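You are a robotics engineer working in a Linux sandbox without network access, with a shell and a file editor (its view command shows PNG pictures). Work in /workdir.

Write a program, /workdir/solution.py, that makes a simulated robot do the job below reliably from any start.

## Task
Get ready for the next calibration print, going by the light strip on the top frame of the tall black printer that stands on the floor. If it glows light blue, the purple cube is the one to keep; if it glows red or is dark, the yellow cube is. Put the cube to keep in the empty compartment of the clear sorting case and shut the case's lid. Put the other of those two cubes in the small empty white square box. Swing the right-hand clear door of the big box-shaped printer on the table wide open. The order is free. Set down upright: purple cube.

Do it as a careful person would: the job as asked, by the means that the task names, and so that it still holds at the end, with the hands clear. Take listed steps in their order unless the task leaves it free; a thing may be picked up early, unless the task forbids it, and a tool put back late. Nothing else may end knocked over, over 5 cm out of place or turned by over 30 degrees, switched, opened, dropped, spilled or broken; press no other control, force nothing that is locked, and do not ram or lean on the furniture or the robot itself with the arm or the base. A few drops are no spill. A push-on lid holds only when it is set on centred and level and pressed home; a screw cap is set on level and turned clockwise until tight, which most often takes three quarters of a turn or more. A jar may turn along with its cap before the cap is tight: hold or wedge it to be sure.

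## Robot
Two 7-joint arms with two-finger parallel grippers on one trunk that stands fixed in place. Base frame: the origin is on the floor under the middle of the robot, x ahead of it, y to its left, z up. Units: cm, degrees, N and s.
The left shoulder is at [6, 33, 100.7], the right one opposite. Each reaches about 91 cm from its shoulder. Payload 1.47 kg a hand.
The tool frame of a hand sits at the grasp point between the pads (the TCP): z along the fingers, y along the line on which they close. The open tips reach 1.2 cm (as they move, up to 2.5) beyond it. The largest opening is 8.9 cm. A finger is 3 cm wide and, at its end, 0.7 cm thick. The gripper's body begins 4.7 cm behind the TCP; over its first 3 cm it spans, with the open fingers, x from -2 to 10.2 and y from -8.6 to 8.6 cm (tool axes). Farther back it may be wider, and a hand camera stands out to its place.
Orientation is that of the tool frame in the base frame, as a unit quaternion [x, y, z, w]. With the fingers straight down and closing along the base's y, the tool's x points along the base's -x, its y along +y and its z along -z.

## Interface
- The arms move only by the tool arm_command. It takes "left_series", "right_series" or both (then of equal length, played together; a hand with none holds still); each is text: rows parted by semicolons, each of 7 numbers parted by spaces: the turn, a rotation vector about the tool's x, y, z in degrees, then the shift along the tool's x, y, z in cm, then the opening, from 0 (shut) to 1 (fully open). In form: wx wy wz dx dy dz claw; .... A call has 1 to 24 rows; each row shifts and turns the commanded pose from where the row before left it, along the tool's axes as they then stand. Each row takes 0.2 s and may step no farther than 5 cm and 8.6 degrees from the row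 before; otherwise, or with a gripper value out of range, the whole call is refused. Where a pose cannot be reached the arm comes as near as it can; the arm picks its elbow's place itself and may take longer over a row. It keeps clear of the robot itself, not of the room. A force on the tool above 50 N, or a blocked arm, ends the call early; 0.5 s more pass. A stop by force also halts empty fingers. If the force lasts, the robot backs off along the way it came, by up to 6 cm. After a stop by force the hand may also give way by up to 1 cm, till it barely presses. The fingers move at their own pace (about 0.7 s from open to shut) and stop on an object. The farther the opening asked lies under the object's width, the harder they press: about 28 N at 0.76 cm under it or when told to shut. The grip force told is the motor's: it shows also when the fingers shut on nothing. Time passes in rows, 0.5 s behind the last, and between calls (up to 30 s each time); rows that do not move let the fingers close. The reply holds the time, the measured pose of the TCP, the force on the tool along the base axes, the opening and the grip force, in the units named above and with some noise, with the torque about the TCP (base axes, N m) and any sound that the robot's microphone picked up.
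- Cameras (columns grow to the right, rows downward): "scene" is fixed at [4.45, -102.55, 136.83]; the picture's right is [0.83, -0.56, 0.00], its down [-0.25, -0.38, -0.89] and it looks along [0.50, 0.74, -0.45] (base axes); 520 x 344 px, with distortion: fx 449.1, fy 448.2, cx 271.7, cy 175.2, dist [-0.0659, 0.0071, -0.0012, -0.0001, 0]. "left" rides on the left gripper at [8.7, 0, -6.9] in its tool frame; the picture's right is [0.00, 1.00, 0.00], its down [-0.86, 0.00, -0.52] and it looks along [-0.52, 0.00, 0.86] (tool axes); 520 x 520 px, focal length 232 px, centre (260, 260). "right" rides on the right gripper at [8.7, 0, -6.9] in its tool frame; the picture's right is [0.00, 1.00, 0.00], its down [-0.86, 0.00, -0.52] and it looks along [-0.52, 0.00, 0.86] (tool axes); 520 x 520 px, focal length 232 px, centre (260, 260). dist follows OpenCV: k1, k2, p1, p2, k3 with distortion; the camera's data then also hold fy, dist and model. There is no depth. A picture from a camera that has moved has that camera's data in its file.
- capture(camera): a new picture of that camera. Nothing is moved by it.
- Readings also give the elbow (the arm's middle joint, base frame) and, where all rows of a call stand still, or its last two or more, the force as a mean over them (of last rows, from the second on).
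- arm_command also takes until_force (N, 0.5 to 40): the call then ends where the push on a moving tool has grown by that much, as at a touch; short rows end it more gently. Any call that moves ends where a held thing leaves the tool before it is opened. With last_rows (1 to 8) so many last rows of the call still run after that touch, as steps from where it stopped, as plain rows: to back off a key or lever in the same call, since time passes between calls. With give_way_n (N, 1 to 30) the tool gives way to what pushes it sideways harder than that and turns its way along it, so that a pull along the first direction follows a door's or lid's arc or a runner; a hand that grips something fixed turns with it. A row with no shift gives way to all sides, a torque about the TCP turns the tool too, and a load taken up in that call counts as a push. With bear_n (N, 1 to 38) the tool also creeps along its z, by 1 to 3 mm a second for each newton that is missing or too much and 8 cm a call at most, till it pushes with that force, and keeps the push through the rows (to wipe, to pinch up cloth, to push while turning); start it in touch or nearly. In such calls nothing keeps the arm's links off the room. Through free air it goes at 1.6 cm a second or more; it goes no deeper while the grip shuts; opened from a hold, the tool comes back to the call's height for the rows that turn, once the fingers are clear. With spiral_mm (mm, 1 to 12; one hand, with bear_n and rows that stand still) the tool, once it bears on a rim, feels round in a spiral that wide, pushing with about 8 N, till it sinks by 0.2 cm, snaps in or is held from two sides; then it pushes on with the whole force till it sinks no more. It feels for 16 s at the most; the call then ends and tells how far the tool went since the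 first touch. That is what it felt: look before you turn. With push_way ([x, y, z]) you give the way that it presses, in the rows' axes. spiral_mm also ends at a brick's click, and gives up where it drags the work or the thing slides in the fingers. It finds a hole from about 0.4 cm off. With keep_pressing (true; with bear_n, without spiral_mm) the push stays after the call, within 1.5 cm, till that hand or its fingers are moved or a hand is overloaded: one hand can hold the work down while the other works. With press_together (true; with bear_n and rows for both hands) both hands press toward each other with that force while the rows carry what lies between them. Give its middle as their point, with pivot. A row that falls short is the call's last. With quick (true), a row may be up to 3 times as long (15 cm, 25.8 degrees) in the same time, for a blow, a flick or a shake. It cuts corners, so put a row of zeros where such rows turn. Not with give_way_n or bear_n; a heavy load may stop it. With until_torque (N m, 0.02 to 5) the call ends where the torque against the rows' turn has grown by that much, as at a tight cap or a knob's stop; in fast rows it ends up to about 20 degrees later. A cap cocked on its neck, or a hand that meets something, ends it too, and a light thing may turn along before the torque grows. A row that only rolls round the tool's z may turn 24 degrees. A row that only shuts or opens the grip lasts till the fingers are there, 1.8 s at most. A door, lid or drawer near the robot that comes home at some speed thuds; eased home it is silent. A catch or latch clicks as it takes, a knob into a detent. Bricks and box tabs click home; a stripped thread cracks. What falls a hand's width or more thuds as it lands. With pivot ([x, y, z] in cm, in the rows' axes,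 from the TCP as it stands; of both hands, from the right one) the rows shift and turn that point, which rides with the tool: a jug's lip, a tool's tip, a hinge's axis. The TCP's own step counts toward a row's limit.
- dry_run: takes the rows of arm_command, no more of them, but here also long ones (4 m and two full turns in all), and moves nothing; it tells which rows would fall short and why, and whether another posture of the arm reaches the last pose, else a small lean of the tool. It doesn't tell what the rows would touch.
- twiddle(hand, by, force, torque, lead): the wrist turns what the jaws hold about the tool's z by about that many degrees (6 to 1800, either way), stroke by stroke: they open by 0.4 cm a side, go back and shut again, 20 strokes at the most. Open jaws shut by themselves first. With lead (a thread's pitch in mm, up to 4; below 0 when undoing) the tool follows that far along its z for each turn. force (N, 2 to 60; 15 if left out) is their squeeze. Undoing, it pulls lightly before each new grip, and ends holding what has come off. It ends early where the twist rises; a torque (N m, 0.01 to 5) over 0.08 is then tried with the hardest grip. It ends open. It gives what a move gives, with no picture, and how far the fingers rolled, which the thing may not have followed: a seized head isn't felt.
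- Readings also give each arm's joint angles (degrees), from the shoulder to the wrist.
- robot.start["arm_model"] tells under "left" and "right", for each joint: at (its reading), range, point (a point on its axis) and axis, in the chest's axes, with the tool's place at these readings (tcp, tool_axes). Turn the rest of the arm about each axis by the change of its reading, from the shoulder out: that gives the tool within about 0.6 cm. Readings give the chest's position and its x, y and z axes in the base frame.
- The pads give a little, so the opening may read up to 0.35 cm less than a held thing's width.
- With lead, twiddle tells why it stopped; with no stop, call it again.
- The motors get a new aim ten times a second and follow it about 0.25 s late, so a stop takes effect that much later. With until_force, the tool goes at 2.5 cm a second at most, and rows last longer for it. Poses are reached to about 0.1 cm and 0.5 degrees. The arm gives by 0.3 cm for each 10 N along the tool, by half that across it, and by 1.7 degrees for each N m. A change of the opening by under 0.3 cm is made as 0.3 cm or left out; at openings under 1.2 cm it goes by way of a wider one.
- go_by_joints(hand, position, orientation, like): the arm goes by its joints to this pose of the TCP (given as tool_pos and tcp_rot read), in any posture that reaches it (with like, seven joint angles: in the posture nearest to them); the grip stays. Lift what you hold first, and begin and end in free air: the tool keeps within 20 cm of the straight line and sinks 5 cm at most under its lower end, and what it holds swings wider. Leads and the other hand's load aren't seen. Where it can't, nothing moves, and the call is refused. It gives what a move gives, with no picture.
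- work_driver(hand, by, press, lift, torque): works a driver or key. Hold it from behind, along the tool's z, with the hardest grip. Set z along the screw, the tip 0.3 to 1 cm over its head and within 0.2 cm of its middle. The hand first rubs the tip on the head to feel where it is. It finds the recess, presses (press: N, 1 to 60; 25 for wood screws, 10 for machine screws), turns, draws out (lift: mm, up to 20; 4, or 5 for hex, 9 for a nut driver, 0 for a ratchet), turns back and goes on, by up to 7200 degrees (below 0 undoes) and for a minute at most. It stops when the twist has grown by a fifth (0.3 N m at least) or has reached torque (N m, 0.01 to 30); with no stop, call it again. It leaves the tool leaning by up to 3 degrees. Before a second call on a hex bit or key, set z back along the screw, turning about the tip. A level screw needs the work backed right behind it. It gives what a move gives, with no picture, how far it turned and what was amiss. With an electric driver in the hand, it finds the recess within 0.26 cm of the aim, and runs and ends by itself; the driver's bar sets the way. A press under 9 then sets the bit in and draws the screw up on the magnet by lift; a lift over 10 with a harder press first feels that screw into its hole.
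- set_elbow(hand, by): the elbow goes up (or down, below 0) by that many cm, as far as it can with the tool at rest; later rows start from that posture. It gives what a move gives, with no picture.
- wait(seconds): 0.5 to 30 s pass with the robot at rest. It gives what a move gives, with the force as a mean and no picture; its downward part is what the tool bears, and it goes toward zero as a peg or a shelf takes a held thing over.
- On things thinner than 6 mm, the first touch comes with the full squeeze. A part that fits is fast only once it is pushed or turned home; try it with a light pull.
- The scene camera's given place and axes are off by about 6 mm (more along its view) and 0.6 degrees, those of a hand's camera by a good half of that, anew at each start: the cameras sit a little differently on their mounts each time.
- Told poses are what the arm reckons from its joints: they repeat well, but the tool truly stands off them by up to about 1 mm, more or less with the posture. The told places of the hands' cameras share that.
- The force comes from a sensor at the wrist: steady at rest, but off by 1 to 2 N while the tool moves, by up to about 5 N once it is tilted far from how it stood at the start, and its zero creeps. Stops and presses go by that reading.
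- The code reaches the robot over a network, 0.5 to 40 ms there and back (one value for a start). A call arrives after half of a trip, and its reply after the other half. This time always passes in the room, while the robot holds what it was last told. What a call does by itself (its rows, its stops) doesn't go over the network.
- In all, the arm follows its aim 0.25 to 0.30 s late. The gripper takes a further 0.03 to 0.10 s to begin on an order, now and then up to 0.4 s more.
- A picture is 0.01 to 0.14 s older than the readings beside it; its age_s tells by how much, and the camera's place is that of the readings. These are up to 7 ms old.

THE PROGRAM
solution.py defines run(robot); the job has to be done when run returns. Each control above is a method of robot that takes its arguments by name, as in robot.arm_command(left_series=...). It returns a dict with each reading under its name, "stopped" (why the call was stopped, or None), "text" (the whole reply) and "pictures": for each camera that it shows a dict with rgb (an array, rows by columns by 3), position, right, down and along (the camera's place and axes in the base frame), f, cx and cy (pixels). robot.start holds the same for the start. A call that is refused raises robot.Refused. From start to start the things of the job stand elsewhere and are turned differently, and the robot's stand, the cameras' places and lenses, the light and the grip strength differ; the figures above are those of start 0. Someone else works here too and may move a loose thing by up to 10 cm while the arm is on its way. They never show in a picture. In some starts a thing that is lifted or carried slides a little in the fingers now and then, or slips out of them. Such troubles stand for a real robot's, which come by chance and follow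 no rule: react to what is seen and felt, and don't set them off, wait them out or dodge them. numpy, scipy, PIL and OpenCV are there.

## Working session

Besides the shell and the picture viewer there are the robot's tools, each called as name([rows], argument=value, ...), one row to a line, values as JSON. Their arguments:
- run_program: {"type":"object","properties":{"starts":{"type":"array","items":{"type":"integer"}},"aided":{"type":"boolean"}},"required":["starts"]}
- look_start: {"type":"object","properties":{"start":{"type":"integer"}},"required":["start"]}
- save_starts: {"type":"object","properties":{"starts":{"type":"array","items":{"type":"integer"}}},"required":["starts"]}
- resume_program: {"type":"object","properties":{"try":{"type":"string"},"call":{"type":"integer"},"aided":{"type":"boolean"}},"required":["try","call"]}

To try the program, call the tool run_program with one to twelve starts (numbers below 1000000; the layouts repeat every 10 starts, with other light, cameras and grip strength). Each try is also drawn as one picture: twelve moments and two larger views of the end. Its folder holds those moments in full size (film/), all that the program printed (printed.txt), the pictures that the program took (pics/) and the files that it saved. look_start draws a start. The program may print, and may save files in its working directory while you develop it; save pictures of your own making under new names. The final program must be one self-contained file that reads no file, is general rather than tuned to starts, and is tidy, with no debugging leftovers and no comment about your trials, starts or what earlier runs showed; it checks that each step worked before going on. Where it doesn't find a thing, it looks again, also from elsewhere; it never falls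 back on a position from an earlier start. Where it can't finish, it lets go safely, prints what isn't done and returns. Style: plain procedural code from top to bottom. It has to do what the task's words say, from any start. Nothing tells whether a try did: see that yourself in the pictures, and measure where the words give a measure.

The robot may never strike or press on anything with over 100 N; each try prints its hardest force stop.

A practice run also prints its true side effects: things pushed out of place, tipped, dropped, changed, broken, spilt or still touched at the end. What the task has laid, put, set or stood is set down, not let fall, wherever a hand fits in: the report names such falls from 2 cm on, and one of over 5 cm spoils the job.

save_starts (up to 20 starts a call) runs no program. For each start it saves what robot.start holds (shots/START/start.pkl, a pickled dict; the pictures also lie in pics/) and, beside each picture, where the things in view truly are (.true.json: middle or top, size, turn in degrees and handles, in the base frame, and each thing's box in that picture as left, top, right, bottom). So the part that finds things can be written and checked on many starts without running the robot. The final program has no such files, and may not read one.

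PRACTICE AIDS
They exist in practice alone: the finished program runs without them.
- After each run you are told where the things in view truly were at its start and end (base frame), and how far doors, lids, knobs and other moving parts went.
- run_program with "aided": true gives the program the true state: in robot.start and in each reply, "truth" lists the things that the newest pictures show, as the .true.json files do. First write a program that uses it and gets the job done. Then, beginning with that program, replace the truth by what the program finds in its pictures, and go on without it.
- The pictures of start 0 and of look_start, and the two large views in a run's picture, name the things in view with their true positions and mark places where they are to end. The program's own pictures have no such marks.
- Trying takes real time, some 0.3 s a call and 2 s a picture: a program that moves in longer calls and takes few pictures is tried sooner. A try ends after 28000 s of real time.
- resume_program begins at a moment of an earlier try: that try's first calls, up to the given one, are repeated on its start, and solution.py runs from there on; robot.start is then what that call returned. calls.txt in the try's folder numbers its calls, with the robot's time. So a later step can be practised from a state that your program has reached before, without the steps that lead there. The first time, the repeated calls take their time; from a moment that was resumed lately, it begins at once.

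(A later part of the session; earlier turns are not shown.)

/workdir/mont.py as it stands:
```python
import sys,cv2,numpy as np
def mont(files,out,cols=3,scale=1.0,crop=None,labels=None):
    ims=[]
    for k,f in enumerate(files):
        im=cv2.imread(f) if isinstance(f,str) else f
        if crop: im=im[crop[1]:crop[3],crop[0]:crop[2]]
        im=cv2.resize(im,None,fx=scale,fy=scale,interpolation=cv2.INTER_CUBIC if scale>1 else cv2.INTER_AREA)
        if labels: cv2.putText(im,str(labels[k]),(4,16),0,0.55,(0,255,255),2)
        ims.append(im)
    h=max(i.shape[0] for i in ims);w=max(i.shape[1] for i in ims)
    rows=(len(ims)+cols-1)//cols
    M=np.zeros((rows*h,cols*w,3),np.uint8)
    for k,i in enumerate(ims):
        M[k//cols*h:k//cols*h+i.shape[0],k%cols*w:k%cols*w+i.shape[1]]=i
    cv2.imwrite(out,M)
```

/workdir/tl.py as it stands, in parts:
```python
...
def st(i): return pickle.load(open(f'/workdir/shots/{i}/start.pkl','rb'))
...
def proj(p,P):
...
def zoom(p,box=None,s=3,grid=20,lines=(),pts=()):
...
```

View /workdir/v/a.png

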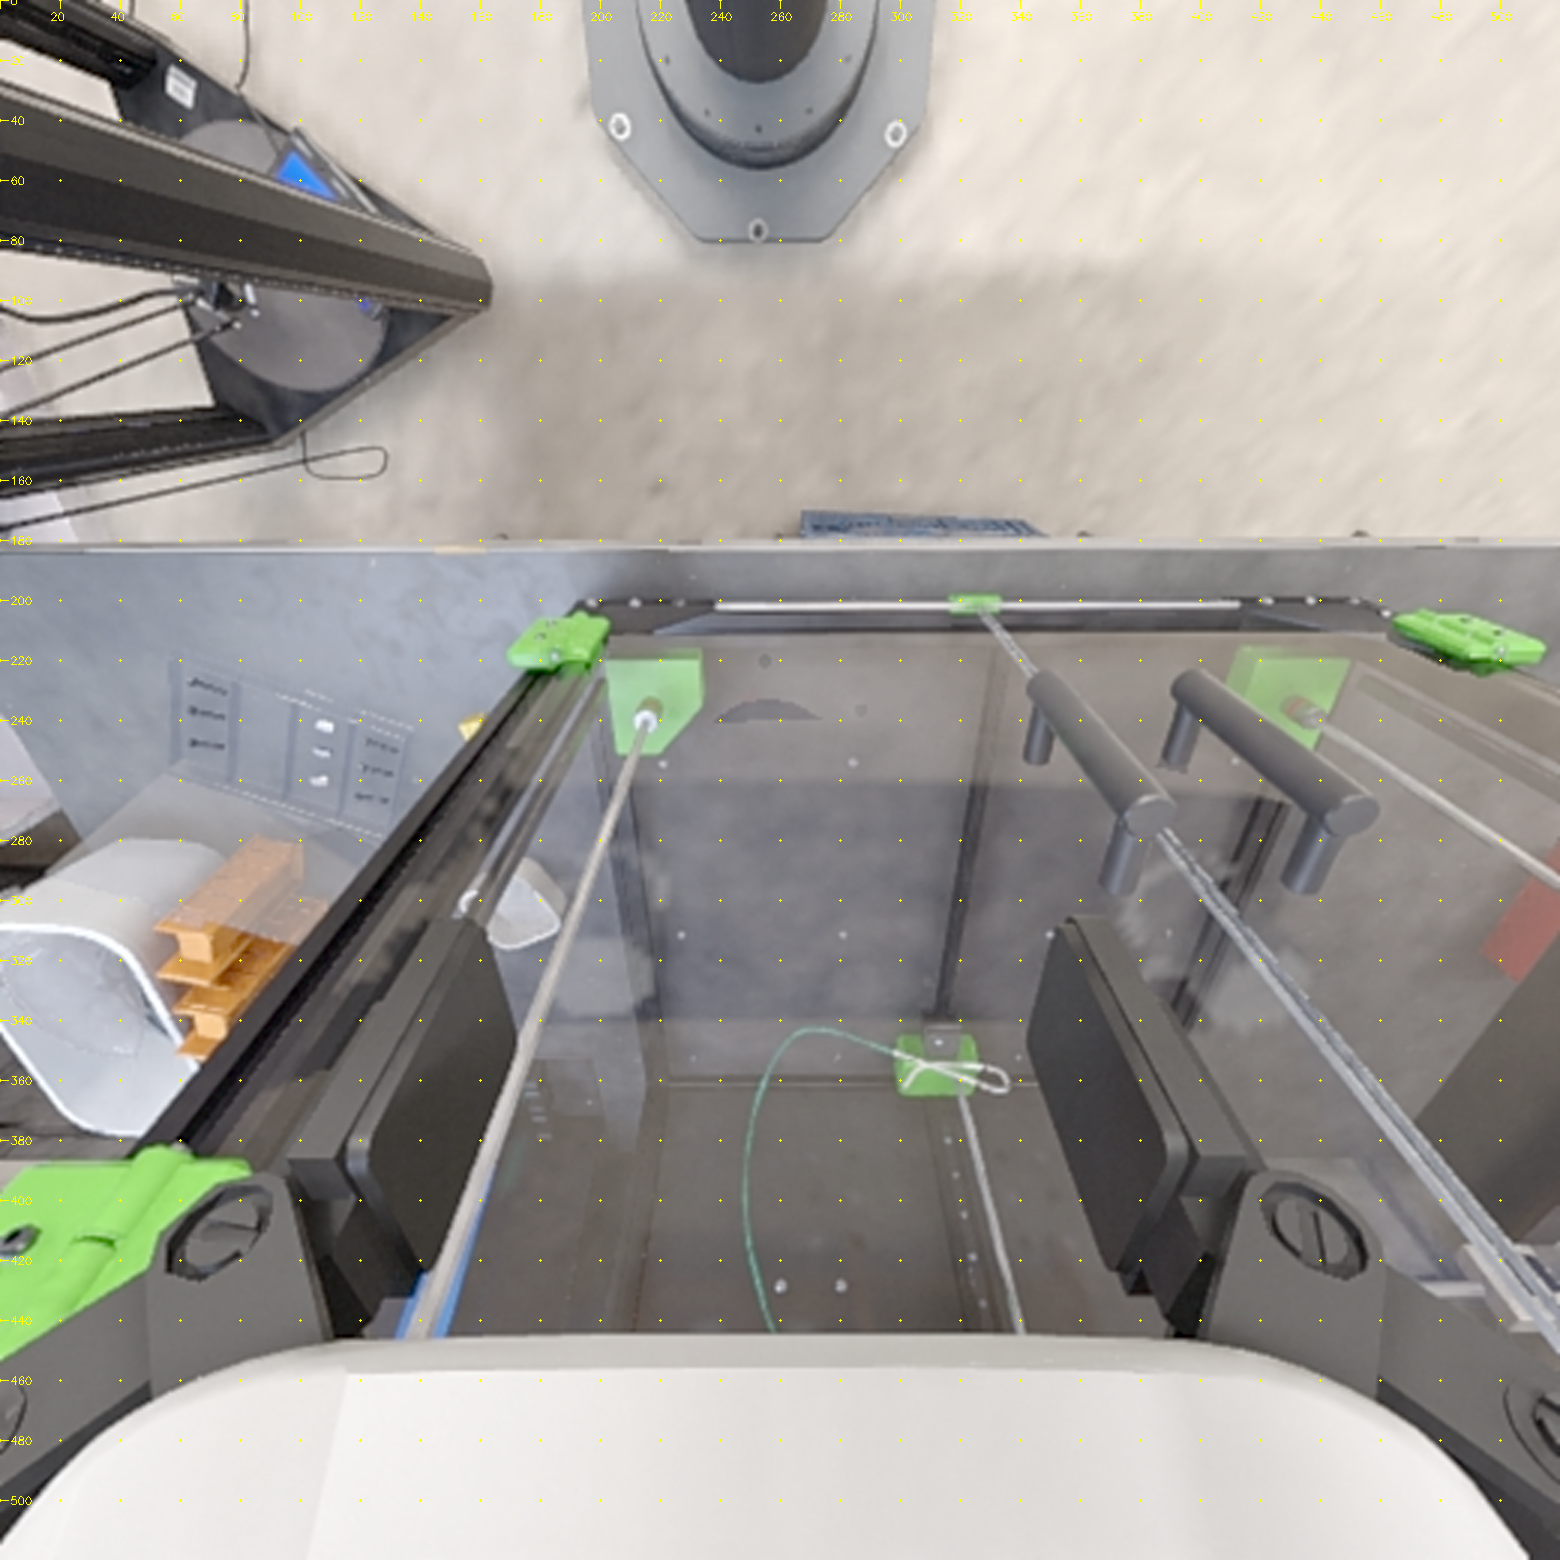

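View /workdir/v/b.png

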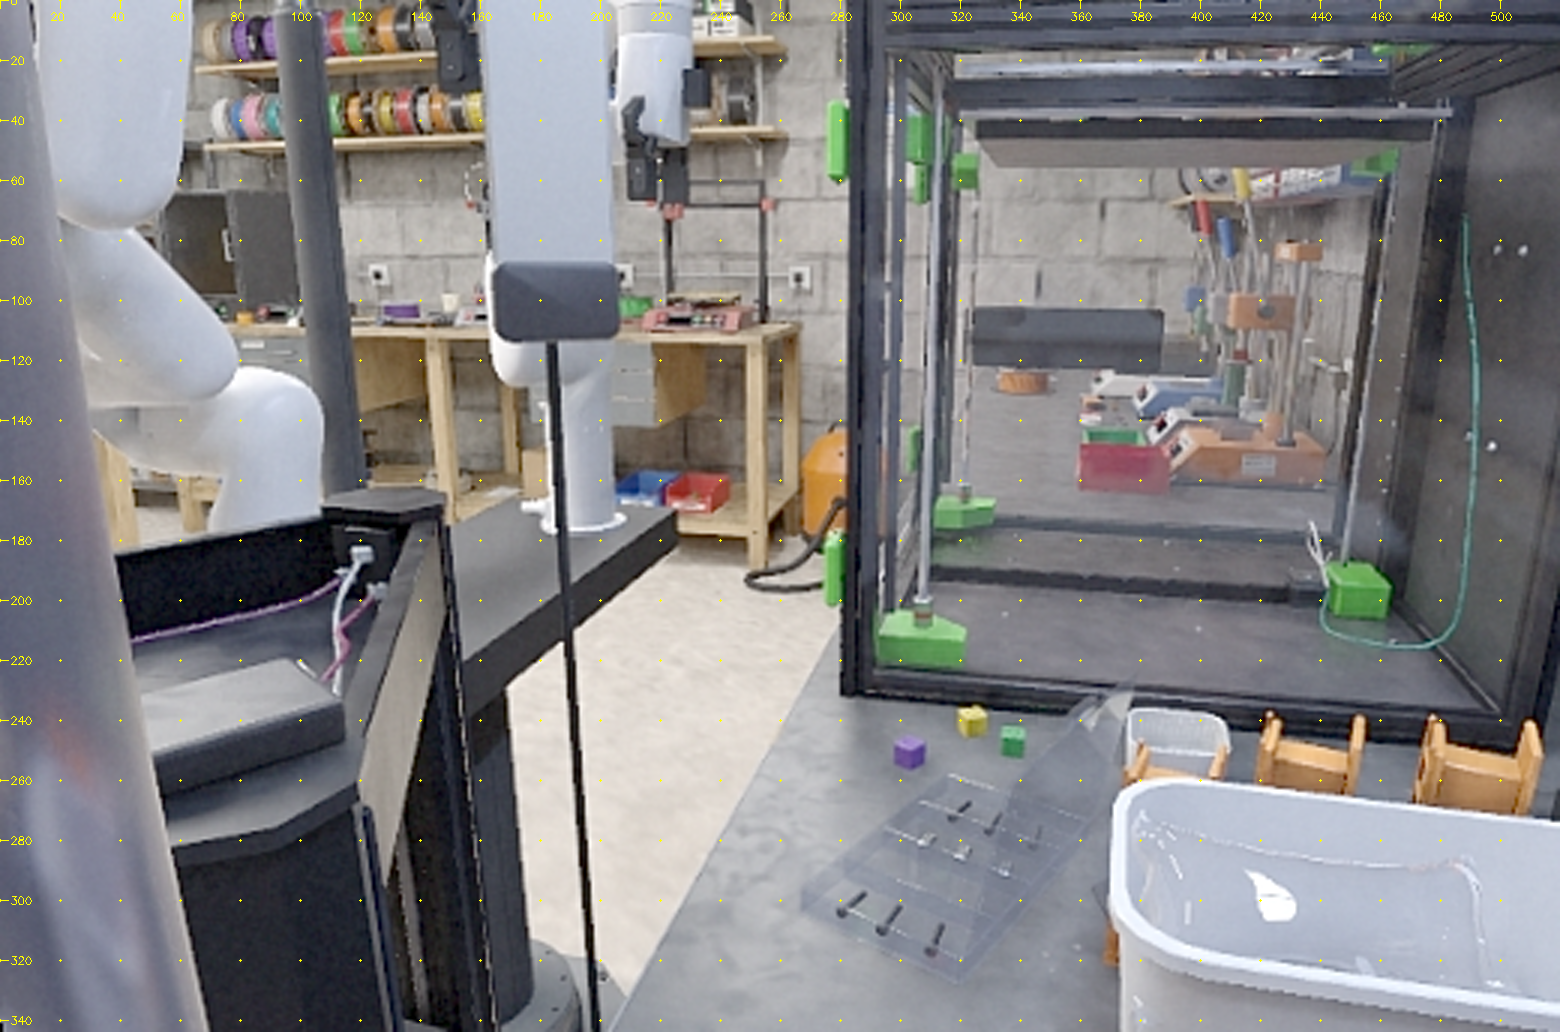

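View /workdir/v/c.png

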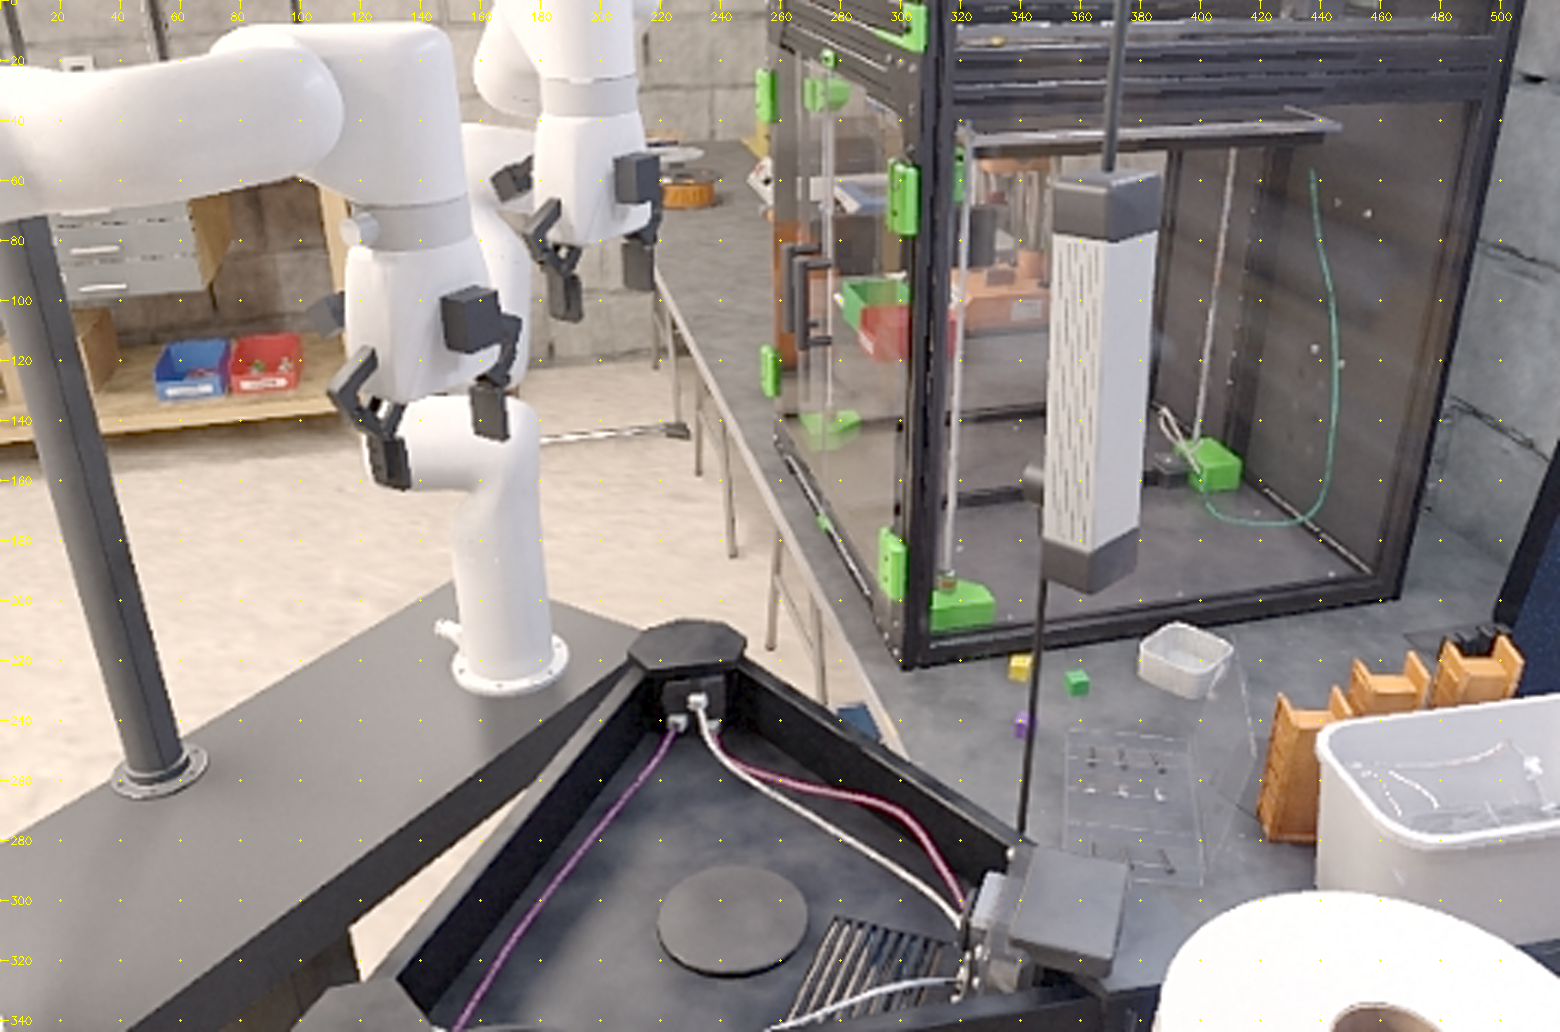

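```bash
cd /workdir; cat > kin.py <<'E'
import numpy as np
from scipy.spatial.transform import Rotation as Rot
def rx(a):
    c,s=np.cos(a),np.sin(a);return np.array([[1,0,0],[0,c,-s],[0,s,c]])
def rz(a):
    c,s=np.cos(a),np.sin(a);return np.array([[c,-s,0],[s,c,0],[0,0,1.]])
ORG=[((0,0,0),0),((0,0,0),-90),((0,-29.3,0),90),((5.25,0,0),90),((7.75,-34.25,0),90),((0,0,0),90),((7.6,9.7,0),-90)]
def fk_dh(q,side):
    q=np.radians(q)*([-1,1,-1,1,-1,1,-1] if side=='left' else 1)
    R=np.eye(3);p=np.array([6,33. if side=='left' else -33.,100.7]);F=[]
    for (o,a),t in zip(ORG,q):
        p=p+R@np.array(o);R=R@rx(np.radians(a))@rz(t);F.append((R,p))
    return F
def fk_poe(m,q):
    R=np.eye(3);t=np.zeros(3)
    for a,p,d in zip(m['axis'],m['point'],np.array(q)-m['at']):
        a=np.array(a)/np.linalg.norm(a);r=Rot.from_rotvec(a*np.radians(d)).as_matrix()
        t=t+R@(p-r@p);R=R@r
    return R@np.array(m['tool_axes']).T,R@m['tcp']+t+[0,0,100.7]
E
python3 -c "
from tl import *
from kin import *
np.set_printoptions(precision=3,suppress=True)
m0=st(0)['arm_model']
for i in range(0,8):
    s=st(i)
    for h in('left','right'):
        q=s['arm_model'][h]['at']
        R,p=fk_poe(m0[h],q)
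        F=fk_dh(q,h);Rf,pf=F[-1]
        Rt=Rot.from_quat(s[h+'_tcp_rot']).as_matrix()
        print(i,h,p-s[h+'_tool_pos'],Rf.T@(s[h+'_tool_pos']-pf),Rot.from_matrix(Rf.T@Rt).as_rotvec(degrees=True),F[3][1]-s[h+'_elbow'])
"
```

```text
0 left [0.01 0.   0.  ] [-0.942 -1.41   7.609] [ 8.286 -5.678  0.044] [ 0.021 -0.013 -0.008]
0 right [ 0.03  0.02 -0.01] [ 0.889  0.668 19.737] [ 6.626  5.71  -1.994] [-0.013  0.051 -0.003]
1 left [ 0.004  0.    -0.008] [-0.582 -0.908  9.565] [ 5.821 -4.97   0.198] [-0.004 -0.012  0.018]
1 right [ 0.007 -0.002  0.01 ] [ 2.184  0.595 22.931] [10.977  8.613 -3.682] [0.038 0.027 0.033]
2 left [-0.002 -0.025 -0.014] [ 3.401 -0.253 25.722] [12.416 12.898 -3.567] [ 0.05   0.055 -0.036]
2 right [-0.009  0.008  0.003] [-0.323  0.432 13.238] [-1.959 -1.418 -0.06 ] [-0.    -0.015  0.021]
3 left [ 0.016 -0.001 -0.023] [-1.117 -1.676  3.61 ] [13.    -8.426 -0.022] [ 0.015 -0.006 -0.017]
3 right [ 0.013 -0.005  0.001] [-0.188  0.664 12.614] [ 3.49  -2.904 -1.081] [-0.022  0.027 -0.037]
4 left [-0.01   0.019 -0.016] [-0.432 -0.907  2.789] [ 13.512 -11.077   0.339] [0.005 0.002 0.041]
4 right [0.016 0.023 0.006] [-0.7   -2.085 11.47 ] [-7.713 -3.266  3.487] [ 0.015  0.017 -0.024]
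5 left [-0.011 -0.021 -0.005] [ 7.006 -4.886 28.206] [-26.051  10.75   17.852] [-0.066  0.     0.02 ]
5 right [0.001 0.019 0.008] [-0.224  2.844  5.737] [ 11.222 -12.35   -4.109] [ 0.021 -0.032  0.018]
6 left [0.018 0.    0.   ] [-1.391 -1.398  0.559] [ 14.089 -13.715  -0.058] [ 0.008  0.044 -0.002]
6 right [-0.003  0.01   0.011] [ 4.339  1.813 25.45 ] [15.565 10.542 -8.307] [-0.036  0.011  0.014]
7 left [0.016 0.016 0.002] [ 25.697  27.493 -21.359] [ 65.855 -72.518  -8.317] [-0.026  0.051  0.009]
7 right [0.026 0.007 0.008] [ 2.889 -0.402 22.778] [-7.189  9.875  3.185] [ 0.014  0.019 -0.024]
```

```bash
cd /workdir; python3 -c "
from tl import *
from kin import *
np.set_printoptions(precision=3,suppress=True)
for i in (0,2):
  m0=st(i)['arm_model']
  for h in('left','right'):
    m=m0[h];R=np.eye(3);t=np.zeros(3)
    print(h)
    for a,p,d in zip(m['axis'],m['point'],-np.array(m['at'])):
        a=np.array(a)/np.linalg.norm(a);print(R@a,R@p+t);r=Rot.from_rotvec(a*np.radians(d)).as_matrix()
        t=t+R@(p-r@p);R=R@r
    print(R@np.array(m['tool_axes']).T,R@m['tcp']+t)
"
```

```text
left
[ 0.  0. -1.] [ 6. 33.  0.]
[-0.  1.  0.] [ 6. 33.  0.]
[-0.  0. -1.] [ 6.002 33.002 29.295]
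[-0.  1. -0.] [11.248 33.001 29.298]
[-0. -0. -1.] [ 3.503 33.    63.553]
[-0.  1. -0.] [ 3.503 33.    63.553]
[-0. -0. -1.] [-4.094 33.003 73.252]
[[-1.  0.  0.]
 [-0. -1.  0.]
 [ 0.  0.  1.]] [-4.095 33.011 88.232]
right
[0. 0. 1.] [  6. -33.   0.]
[-0.  1.  0.] [  6. -33.   0.]
[-0. -0.  1.] [  5.997 -32.997  29.304]
[ 0.  1. -0.] [ 11.253 -32.999  29.302]
[-0.  0.  1.] [  3.503 -32.999  63.55 ]
[-0.  1. -0.] [  3.503 -32.999  63.55 ]
[-0.  0.  1.] [ -4.096 -32.991  73.248]
[[-1. -0. -0.]
 [ 0. -1.  0.]
 [-0.  0.  1.]] [ -4.094 -32.987  88.228]
left
[ 0.  0. -1.] [ 6. 33.  0.]
[-0.  1.  0.] [ 6. 33.  0.]
[-0.  0. -1.] [ 6.003 32.997 29.296]
[-0.  1.  0.] [11.249 33.002 29.294]
[-0.  0. -1.] [ 3.489 32.998 63.544]
[-0.  1.  0.] [ 3.489 32.998 63.544]
[-0. -0. -1.] [-4.115 32.998 73.248]
[[-1.  0.  0.]
 [-0. -1.  0.]
 [ 0.  0.  1.]] [-4.112 32.995 88.228]
right
[0. 0. 1.] [  6. -33.   0.]
[0. 1. 0.] [  6. -33.   0.]
[ 0. -0.  1.] [  5.998 -33.     29.302]
[-0.  1.  0.] [ 11.246 -33.003  29.299]
[ 0. -0.  1.] [  3.493 -33.002  63.555]
[-0.  1.  0.] [  3.493 -33.002  63.555]
[-0. -0.  1.] [ -4.105 -33.003  73.256]
[[-1.  0. -0.]
 [-0. -1. -0.]
 [-0. -0.  1.]] [ -4.104 -33.006  88.236]
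```

```bash
cd /workdir; cat > body.py <<'E'
import numpy as np
from tl import *
AX=np.array([[0,0,1],[0,1,0]]*3+[[0,0,1]],float)
PT=np.array([[0,0,0],[0,0,0],[0,0,29.3],[5.25,0,29.3],[-2.5,0,63.55],[-2.5,0,63.55],[-10.1,0,73.25]])
def links(q,side):
    q=np.radians(q)*([-1,1,-1,1,-1,1,-1] if side=='left' else 1)
    R=np.eye(3);t=np.array([6,33. if side=='left' else -33.,100.7]);F=[(R,t)]
    for a,p,d in zip(AX,PT,q):
        r=Rot.from_rotvec(a*d).as_matrix();t=t+R@(p-r@p);R=R@r;F.append((R,t))
    return F
# link, a, b, r   (zero posture, from the shoulder)
CAPS=[(0,(0,0,-26),(0,0,-12),5.2),
(1,(0,0,-10),(0,0,0),5.0),(1,(0,0,0),(0,5,0),5.0),
(2,(0,9,0),(0,9,3),5.0),(2,(0,9,3),(0,0,16),4.8),(2,(0,0,16),(0,0,22),4.6),
(3,(0,0,22),(5.25,0,29.3),4.6),(3,(5.25,0,29.3),(5.25,-4,29.3),4.6),
(4,(5.25,-8,29.3),(-2.5,-8,36),4.4),(4,(-2.5,-8,36),(-2.5,0,44),4.2),
(5,(-2.5,0,44),(-2.5,0,52),4.0),(5,(-2.5,0,52),(-2.5,6,63.55),4.0),
(6,(-2.5,0,63.55),(-10.1,0,63.55),4.2),(6,(-10.1,0,62),(-10.1,0,72),4.0),
(7,(-10.1,0,73),(-10.1,0,80),4.0)]
def spheres(q,side,caps):
    F=links(q,side);S=[]
    for l,a,b,r in caps:
        a=np.array(a,float);b=np.array(b,float);n=max(2,int(np.linalg.norm(b-a)/2.5)+1)
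        for s in np.linspace(0,1,n): S.append((F[l][0]@(a+s*(b-a))+F[l][1],r,l))
    return S
COL=[(255,255,255),(0,0,255),(0,200,0),(255,0,0),(0,200,200),(255,0,255),(255,200,0),(0,128,255)]
def overlay(p,qs,caps,s=2):
    im=zoom(p,None,s,0)
    for side,q in qs.items():
      S=spheres(q,side,caps)
      for l in range(8):
        m=np.zeros(im.shape[:2],np.uint8)
        for c,r,k in S:
            if k!=l: continue
            d=c-p['position'];D=np.linalg.norm(d)
            if D<r+1: continue
            d/=D;e=np.cross(d,[0,0.01,1]);e/=np.linalg.norm(e);f=np.cross(d,e)
            t=np.linspace(0,2*np.pi,24)[:,None];rr=r*D/np.sqrt(D*D-r*r)
            P=c+rr*(np.cos(t)*e+np.sin(t)*f)
            if ((P-p['position'])@p['along']/np.linalg.norm(P-p['position'],axis=1)).min()<0.35: continue
            uv=proj(p,P)*s
            cv2.fillPoly(m,[np.int32(uv)],255)
        cv2.drawContours(im,cv2.findContours(m,cv2.RETR_EXTERNAL,cv2.CHAIN_APPROX_NONE)[0],-1,COL[l],1)
    return im
E
python3 -c "
from body import *
ims=[]
for i in (3,6,8,12,13,17):
    s=st(i);p=s['pictures']['scene']
    ims.append(overlay(p,{h:s[h+'_joint angles'] for h in('left','right')},CAPS,2.5)[:,:620])
mont(ims,'v/a.png',3)
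"
```

```text
(no output)
```

View /workdir/v/a.png

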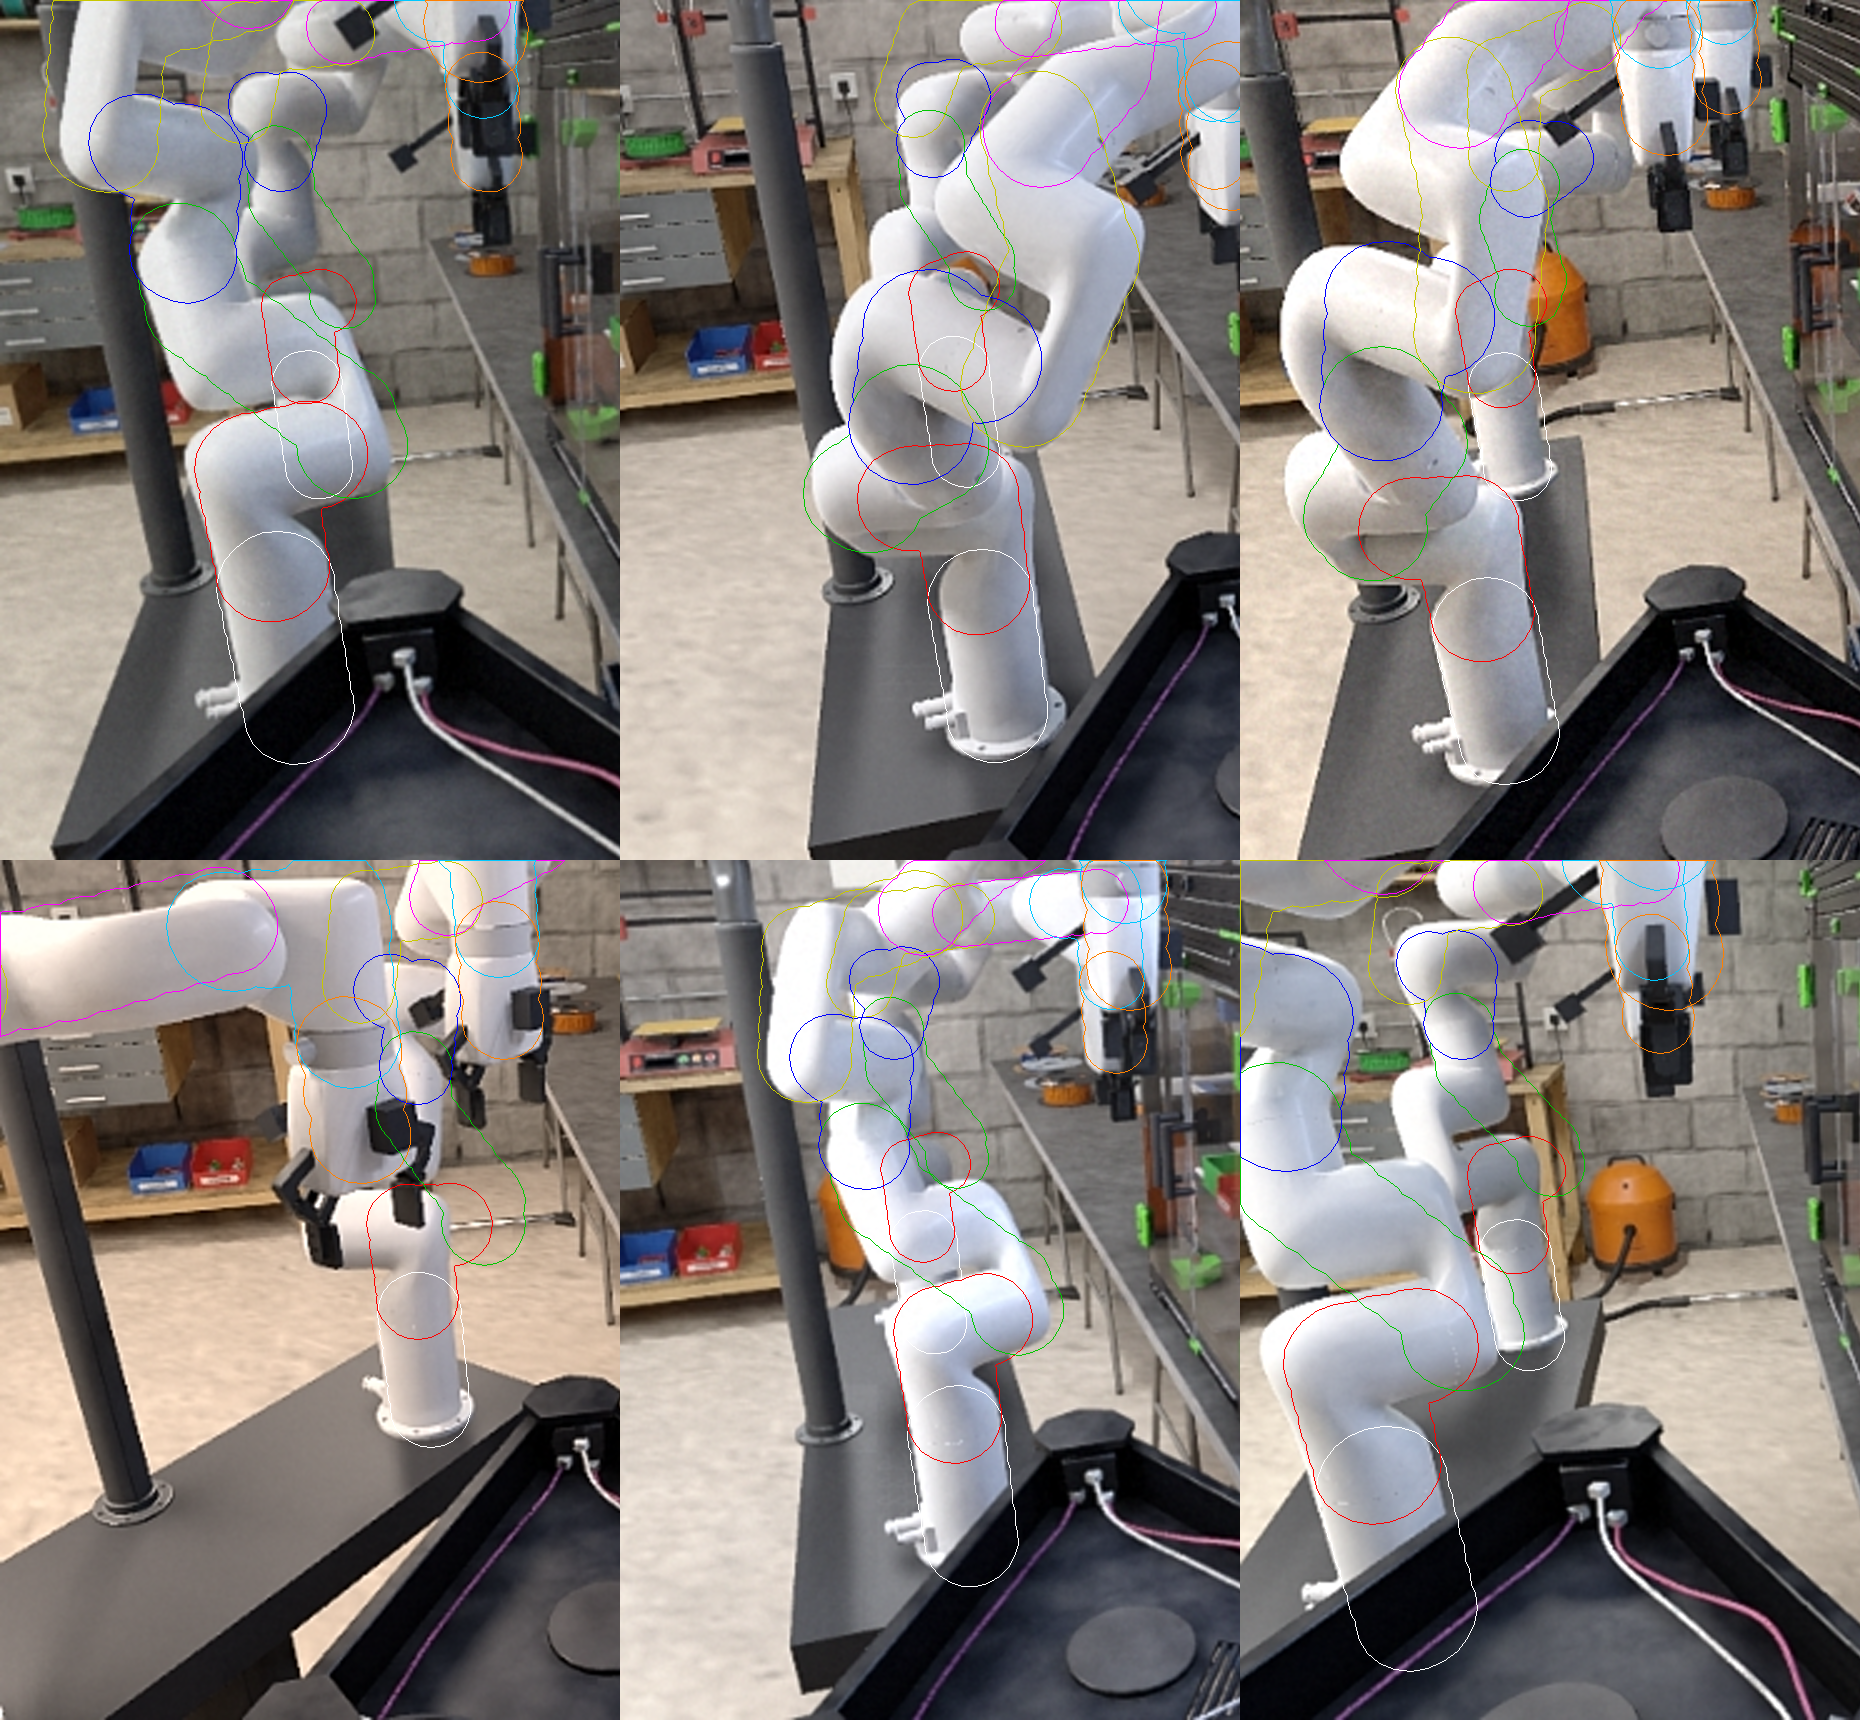

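```bash
cd /workdir; cat > xlib.py <<'E'
import numpy as np, time
from scipy.spatial.transform import Rotation as Rot
np.set_printoptions(precision=2,suppress=True,linewidth=160)
AX=np.array([[0,0,1],[0,1,0]]*3+[[0,0,1]],float)
PT=np.array([[0,0,0],[0,0,0],[0,0,29.3],[5.25,0,29.3],[-2.5,0,63.55],[-2.5,0,63.55],[-10.1,0,73.25]])
LO=np.array([-175,-116,-175,-3,-175,-95,-175.]);HI=np.array([175,118,175,181,175,178,175.])
def fk(q,side,jac=False):
    sg=np.array([-1,1,-1,1,-1,1,-1] if side=='left' else [1]*7)
    R=np.eye(3);t=np.array([6,33. if side=='left' else -33.,100.7]);A=[];P=[]
    for a,p,d,s in zip(AX,PT,np.radians(q),sg):
        A.append(R@a*s);P.append(R@p+t)
        r=Rot.from_rotvec(a*d*s).as_matrix();t=t+R@(p-r@p);R=R@r
    p=R@[-10.1,0,88.23]+t;Rt=R@np.diag([-1,-1,1.])
    if jac:
        A=np.array(A);return p,Rt,np.vstack([np.cross(A,p-np.array(P)).T,A.T*20])
    return p,Rt
def ik(p,R,q,side):
    q=np.array(q,float)
    for i in range(200):
        a,b,J=fk(q,side,True);e=np.r_[p-a,20*Rot.from_matrix(R@b.T).as_rotvec()]
        if np.linalg.norm(e)<1e-2:break
        d=np.degrees(J.T@np.linalg.solve(J@J.T+4*np.eye(6),e));q=np.clip(q+d*min(1,8/abs(d).max()),LO,HI)
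    return q,np.linalg.norm(e)
S={}
def note(r,tag=''):
    S.update({k:v for k,v in r.items() if k!='pictures'})
    return r
def show(h,tag=''):
    print(tag,h,'t',S['time'],'p',S[h+'_tool_pos'],'q',S[h+'_joint angles'],'F',S[h+'_contact_force'],'o',S[h+'_opening'],'stop',S['stopped'])
def goq(robot,h,q,step=30):
    q0=np.array(S[h+'_joint angles']);q=np.array(q,float);n=int(np.ceil(abs(q-q0).max()/step))
    for k in range(1,n+1):
        w=q0+(q-q0)*k/n;p,R=fk(w,h)
        try: r=note(robot.go_by_joints(hand=h,position=p.tolist(),orientation=Rot.from_matrix(R).as_quat().tolist(),like=w.tolist()))
        except robot.Refused as e: print('refused',w,e);continue
        show(h,'goq err %.2f'%abs(w-S[h+'_joint angles']).max())
def pose(h): return np.array(S[h+'_tool_pos']),Rot.from_quat(S[h+'_tcp_rot']).as_matrix()
def line(robot,h,p,R=None,claw=1,step=3,**kw):
    p0,R0=pose(h);R=R0 if R is None else R
    w=Rot.from_matrix(R0.T@R).as_rotvec(degrees=True);d=np.array(p)-p0
    n=max(1,int(np.ceil(max(np.linalg.norm(d)/step,np.linalg.norm(w)/7))))
    rows=[]
    for k in range(n):
        Rk=R0@Rot.from_rotvec(w*k/n,degrees=True).as_matrix()
        rows.append(' '.join('%.4f'%v for v in [*w/n,*Rk.T@d/n,claw]))
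    for k in range(0,n,24):
        r=note(robot.arm_command(**{h+'_series':';'.join(rows[k:k+24])},**kw))
        if r['stopped']:break
    show(h,'line err %.2f'%np.linalg.norm(p-pose(h)[0]));return r
CAM=np.array([8.7,0,-6.9]);CA=np.array([-0.516,0,0.857]);CD=np.array([-0.857,0,-0.516]);CR=np.array([0,1.,0])
def campose(eye,at,down):
    a=np.array(at,float)-eye;a/=np.linalg.norm(a);r=np.cross(down,a);r/=np.linalg.norm(r);d=np.cross(a,r)
    R=Rot.from_matrix(np.c_[r,d,a]@np.c_[CR,CD,CA].T).as_matrix()
    return np.array(eye)-R@CAM,R
def tool(yaw,tilt=0):
    return Rot.from_euler('z',yaw,degrees=True).as_matrix()@Rot.from_euler('y',180-tilt,degrees=True).as_matrix()
E
cat > x1.py <<'E'
def run(robot):
    note(robot.start)
    print([m for m in dir(robot) if not m.startswith('_')])
    goq(robot,'left',[36,-40,0,100,0,100,-130])
    print(S['text'])
    goq(robot,'left',[-90,-10,0,60,0,60,0])
    goq(robot,'left',[-90,0,0,0,0,0,0])
    q0=S['right_joint angles']
    for z in (115,160):
        p,R=campose([22,-15,z+10],[6,33,z],[0,0,-1])
        print(p,ik(p,R,S['right_joint angles'],'right'))
    goq(robot,'right',[70,-50,0,100,0,100,-140])
    goq(robot,'right',[70,-50,0,100,0,50,0])
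    r=robot.capture(camera='right');print(r.keys(),r['text'])
    for a in (0,90,-90):
        goq(robot,'left',[a,0,0,0,0,0,0],50)
        robot.capture(camera='right')
    r=line(robot,'right',pose('right')[0]+[0,0,5])
    print(r['text'],r['pictures'].keys())
E
cat xlib.py x1.py > solution.py; python3 -c "
from xlib import *
for q in ([70,-50,0,100,0,100,-140],[70,-50,0,100,0,50,0]): print(fk(q,'right'))
"
```

```text
(array([ 13.22, -13.17, 133.93]), array([[-0.83, -0.53,  0.17],
       [-0.4 ,  0.79,  0.47],
       [-0.38,  0.32, -0.87]]))
(array([ 15.51,  -6.87, 154.71]), array([[ 0.06,  0.94,  0.34],
       [ 0.16, -0.34,  0.93],
       [ 0.98,  0.  , -0.17]]))
```

```bash
cd /workdir; cat > x1.py <<'E'
def run(robot):
    note(robot.start)
    print([m for m in dir(robot) if not m.startswith('_')])
    goq(robot,'left',[36,-40,0,100,0,100,-130])
    print(S['text'])
    goq(robot,'left',[-90,-10,0,60,0,60,0])
    goq(robot,'left',[-90,0,0,0,0,0,0])
    goq(robot,'right',[70,-50,0,100,0,100,-140])
    goq(robot,'right',[85,-50,0,100,0,25,0])
    r=robot.capture(camera='right');print(r.keys(),r['text'])
    for a in (-135,0,90):
        goq(robot,'left',[a,0,0,0,0,0,0],50)
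        robot.capture(camera='right')
    goq(robot,'right',[85,-50,0,100,0,-5,0])
    for a in (90,0,-90):
        goq(robot,'left',[a,0,0,0,0,0,0],50)
        robot.capture(camera='right')
    goq(robot,'right',[45,-50,0,100,0,15,0])
    robot.capture(camera='right')
    r=line(robot,'right',pose('right')[0]+[0,0,5])
    print(r['text'],r['pictures'].keys())
E
cat xlib.py x1.py > solution.py
```

```text
(no output)
```

run_program(starts=[1])

```text
start 1: the program ran to its end; ended at 53 s after 43 calls; force stops 0; side effects: none; picture: runs/003_start1/film.png
truly, at the start (base frame, cm): test cube middle [76.2, -31.6, 73.1], turned -34.0 degrees; sorting case compartment top [72.5, -50.8, 72.3], turned -114.0 degrees; sorting case lid middle [80.4, -51.6, 81.0], turned to 100.0 degrees (shut 0.0, open 170.0); test cube middle [67.7, -25.4, 73.0], turned 6.0 degrees; mould box middle [87.8, -25.6, 73.8], turned 157.0 degrees; cube printer right door middle [59.1, -1.0, 103.7], turned to 0.0 degrees (shut 0.0, open 120.0); cube printer left door middle [59.1, 27.7, 103.7], turned to 0.0 degrees (shut 0.0, open 120.0)
truly, at the end (base frame, cm): test cube middle [76.2, -31.6, 73.1], turned -34.0 degrees; sorting case compartment top [72.5, -50.8, 72.3], turned -114.0 degrees; sorting case lid middle [80.4, -51.6, 81.0], turned to 100.0 degrees (shut 0.0, open 170.0); test cube middle [67.7, -25.4, 73.0], turned 6.0 degrees; mould box middle [87.8, -25.6, 73.8], turned 157.0 degrees; cube printer right door middle [59.1, -1.0, 103.7], turned to 0.0 degrees (shut 0.0, open 120.0)
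truly, parts that move: sorting case lid turns from 0 (shut) to 170 (open) degrees: 100 at the start, 100 to 100 on the way, 100 at the end; cube printer right door turns from 0 (shut) to 120 (open) degrees: 0 at the start, 0 to 0 on the way, 0 at the end; cube printer left door turns from 0 (shut) to 120 (open) degrees: 0 at the start, 0 to 0 on the way, 0 at the end
, 2.2, 5.3] o 8.88 stop None
goq err 50.90 left t 35.3 p [0.91, 41.71, 188.96] q [-1.7, -0.3, 60.4, 0.3, 4.4, -0.3, -3.1] F [-4.4, 2.5, 5.4] o 8.88 stop None
goq err 76.20 left t 37.8 p [6.01, 43.08, 188.93] q [13.8, -0.2, 74.6, 0.1, 4.7, 0.0, -3.2] F [-4.2, 2.5, 5.5] o 8.88 stop None
goq err 1.35 right t 38.9 p [7.84, -13.3, 170.41] q [84.1, -50.0, 0.3, 99.8, 2.1, 10.4, -1.4] F [2.4, -0.2, -4.6] o 8.88 stop None
goq err 2.30 right t 40.0 p [7.24, -18.79, 174.28] q [84.5, -50.1, 0.4, 100.1, 2.3, -5.0, -2.0] F [2.3, 0.3, -4.3] o 8.88 stop None
goq err 37.95 left t 41.5 p [6.02, 43.16, 188.94] q [13.9, -0.2, 74.6, 0.0, 4.7, 0.1, -3.3] F [-4.3, 2.4, 5.6] o 8.88 stop None
goq err 76.30 left t 43.7 p [5.98, 43.06, 188.96] q [13.7, -0.2, 74.4, 0.1, 4.7, 0.0, -2.9] F [-4.3, 2.4, 5.5] o 8.88 stop None
goq err 14.90 left t 45.4 p [-1.22, 40.2, 188.94] q [-7.8, -0.2, 52.1, -0.1, 3.0, 0.4, -2.2] F [-4.2, 2.3, 5.7] o 8.88 stop None
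goq err 29.90 left t 47.2 p [-4.12, 32.98, 188.94] q [-29.2, 0.0, 29.9, -0.1, -1.1, 0.1, 0.6] F [-4.2, 2.7, 5.6] o 8.88 stop None
goq err 8.20 left t 48.6 p [-1.09, 25.84, 188.89] q [-51.4, 0.2, 7.3, -0.4, -1.7, 0.3, 0.9] F [-4.2, 2.8, 5.5] o 8.88 stop None
goq err 16.80 left t 50.0 p [6.0, 22.88, 188.96] q [-73.2, -0.3, -15.6, 0.6, -2.4, -0.4, 1.2] F [-4.1, 2.6, 5.3] o 8.88 stop None
goq err 0.95 right t 51.2 p [13.6, -16.57, 171.89] q [64.8, -50.0, 0.1, 99.9, 0.2, 5.2, -0.1] F [2.1, -0.1, -4.1] o 8.88 stop None
goq err 0.30 right t 52.4 p [21.18, -17.92, 168.84] q [44.8, -49.9, 0.0, 99.8, 0.3, 15.3, -0.2] F [1.9, 0.4, -3.5] o 8.88 stop None
line err 0.16 right t 53.4 p [21.02, -17.93, 173.83] q [44.5, -41.4, 0.2, 84.1, 0.4, 22.7, -0.1] F [2.1, 0.2, -3.5] o 8.88 stop None
time: 53.4
left_tool_pos: [5.99, 22.91, 188.91]
left_tcp_rot: [-0.001, -0.001, 0.708, -0.706]
left_contact_force: [-4.1, 2.6, 5.6]
left_moment: [0.47, 0.66, 0.08]
left_opening: 8.88
left_gripper_force: 0.0
left_joint angles: [-72.9, 0.0, -15.2, 0.1, -2.4, -0.2, 0.7]
left_elbow: [6.19, 38.21, 129.99]
right_tool_pos: [21.02, -17.93, 173.83]
right_tcp_rot: [0.499, 0.206, 0.778, -0.323]
right_contact_force: [2.1, 0.2, -3.5]
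right_moment: [0.36, -0.46, 0.18]
right_opening: 8.88
right_gripper_force: 0.0
right_joint angles: [44.5, -41.4, 0.2, 84.1, 0.4, 22.7, -0.1]
right_elbow: [-5.01, -43.8, 126.11]
right joints allow a turn about the tool's z of: [210.0, -210.0]
chest position: [-0.01, -0.01, 100.7]
chest axes: [[1.0, 0.0, 0.0], [0.0, 1.0, 0.0], [0.0, 0.0, 1.0]] dict_keys([])
```

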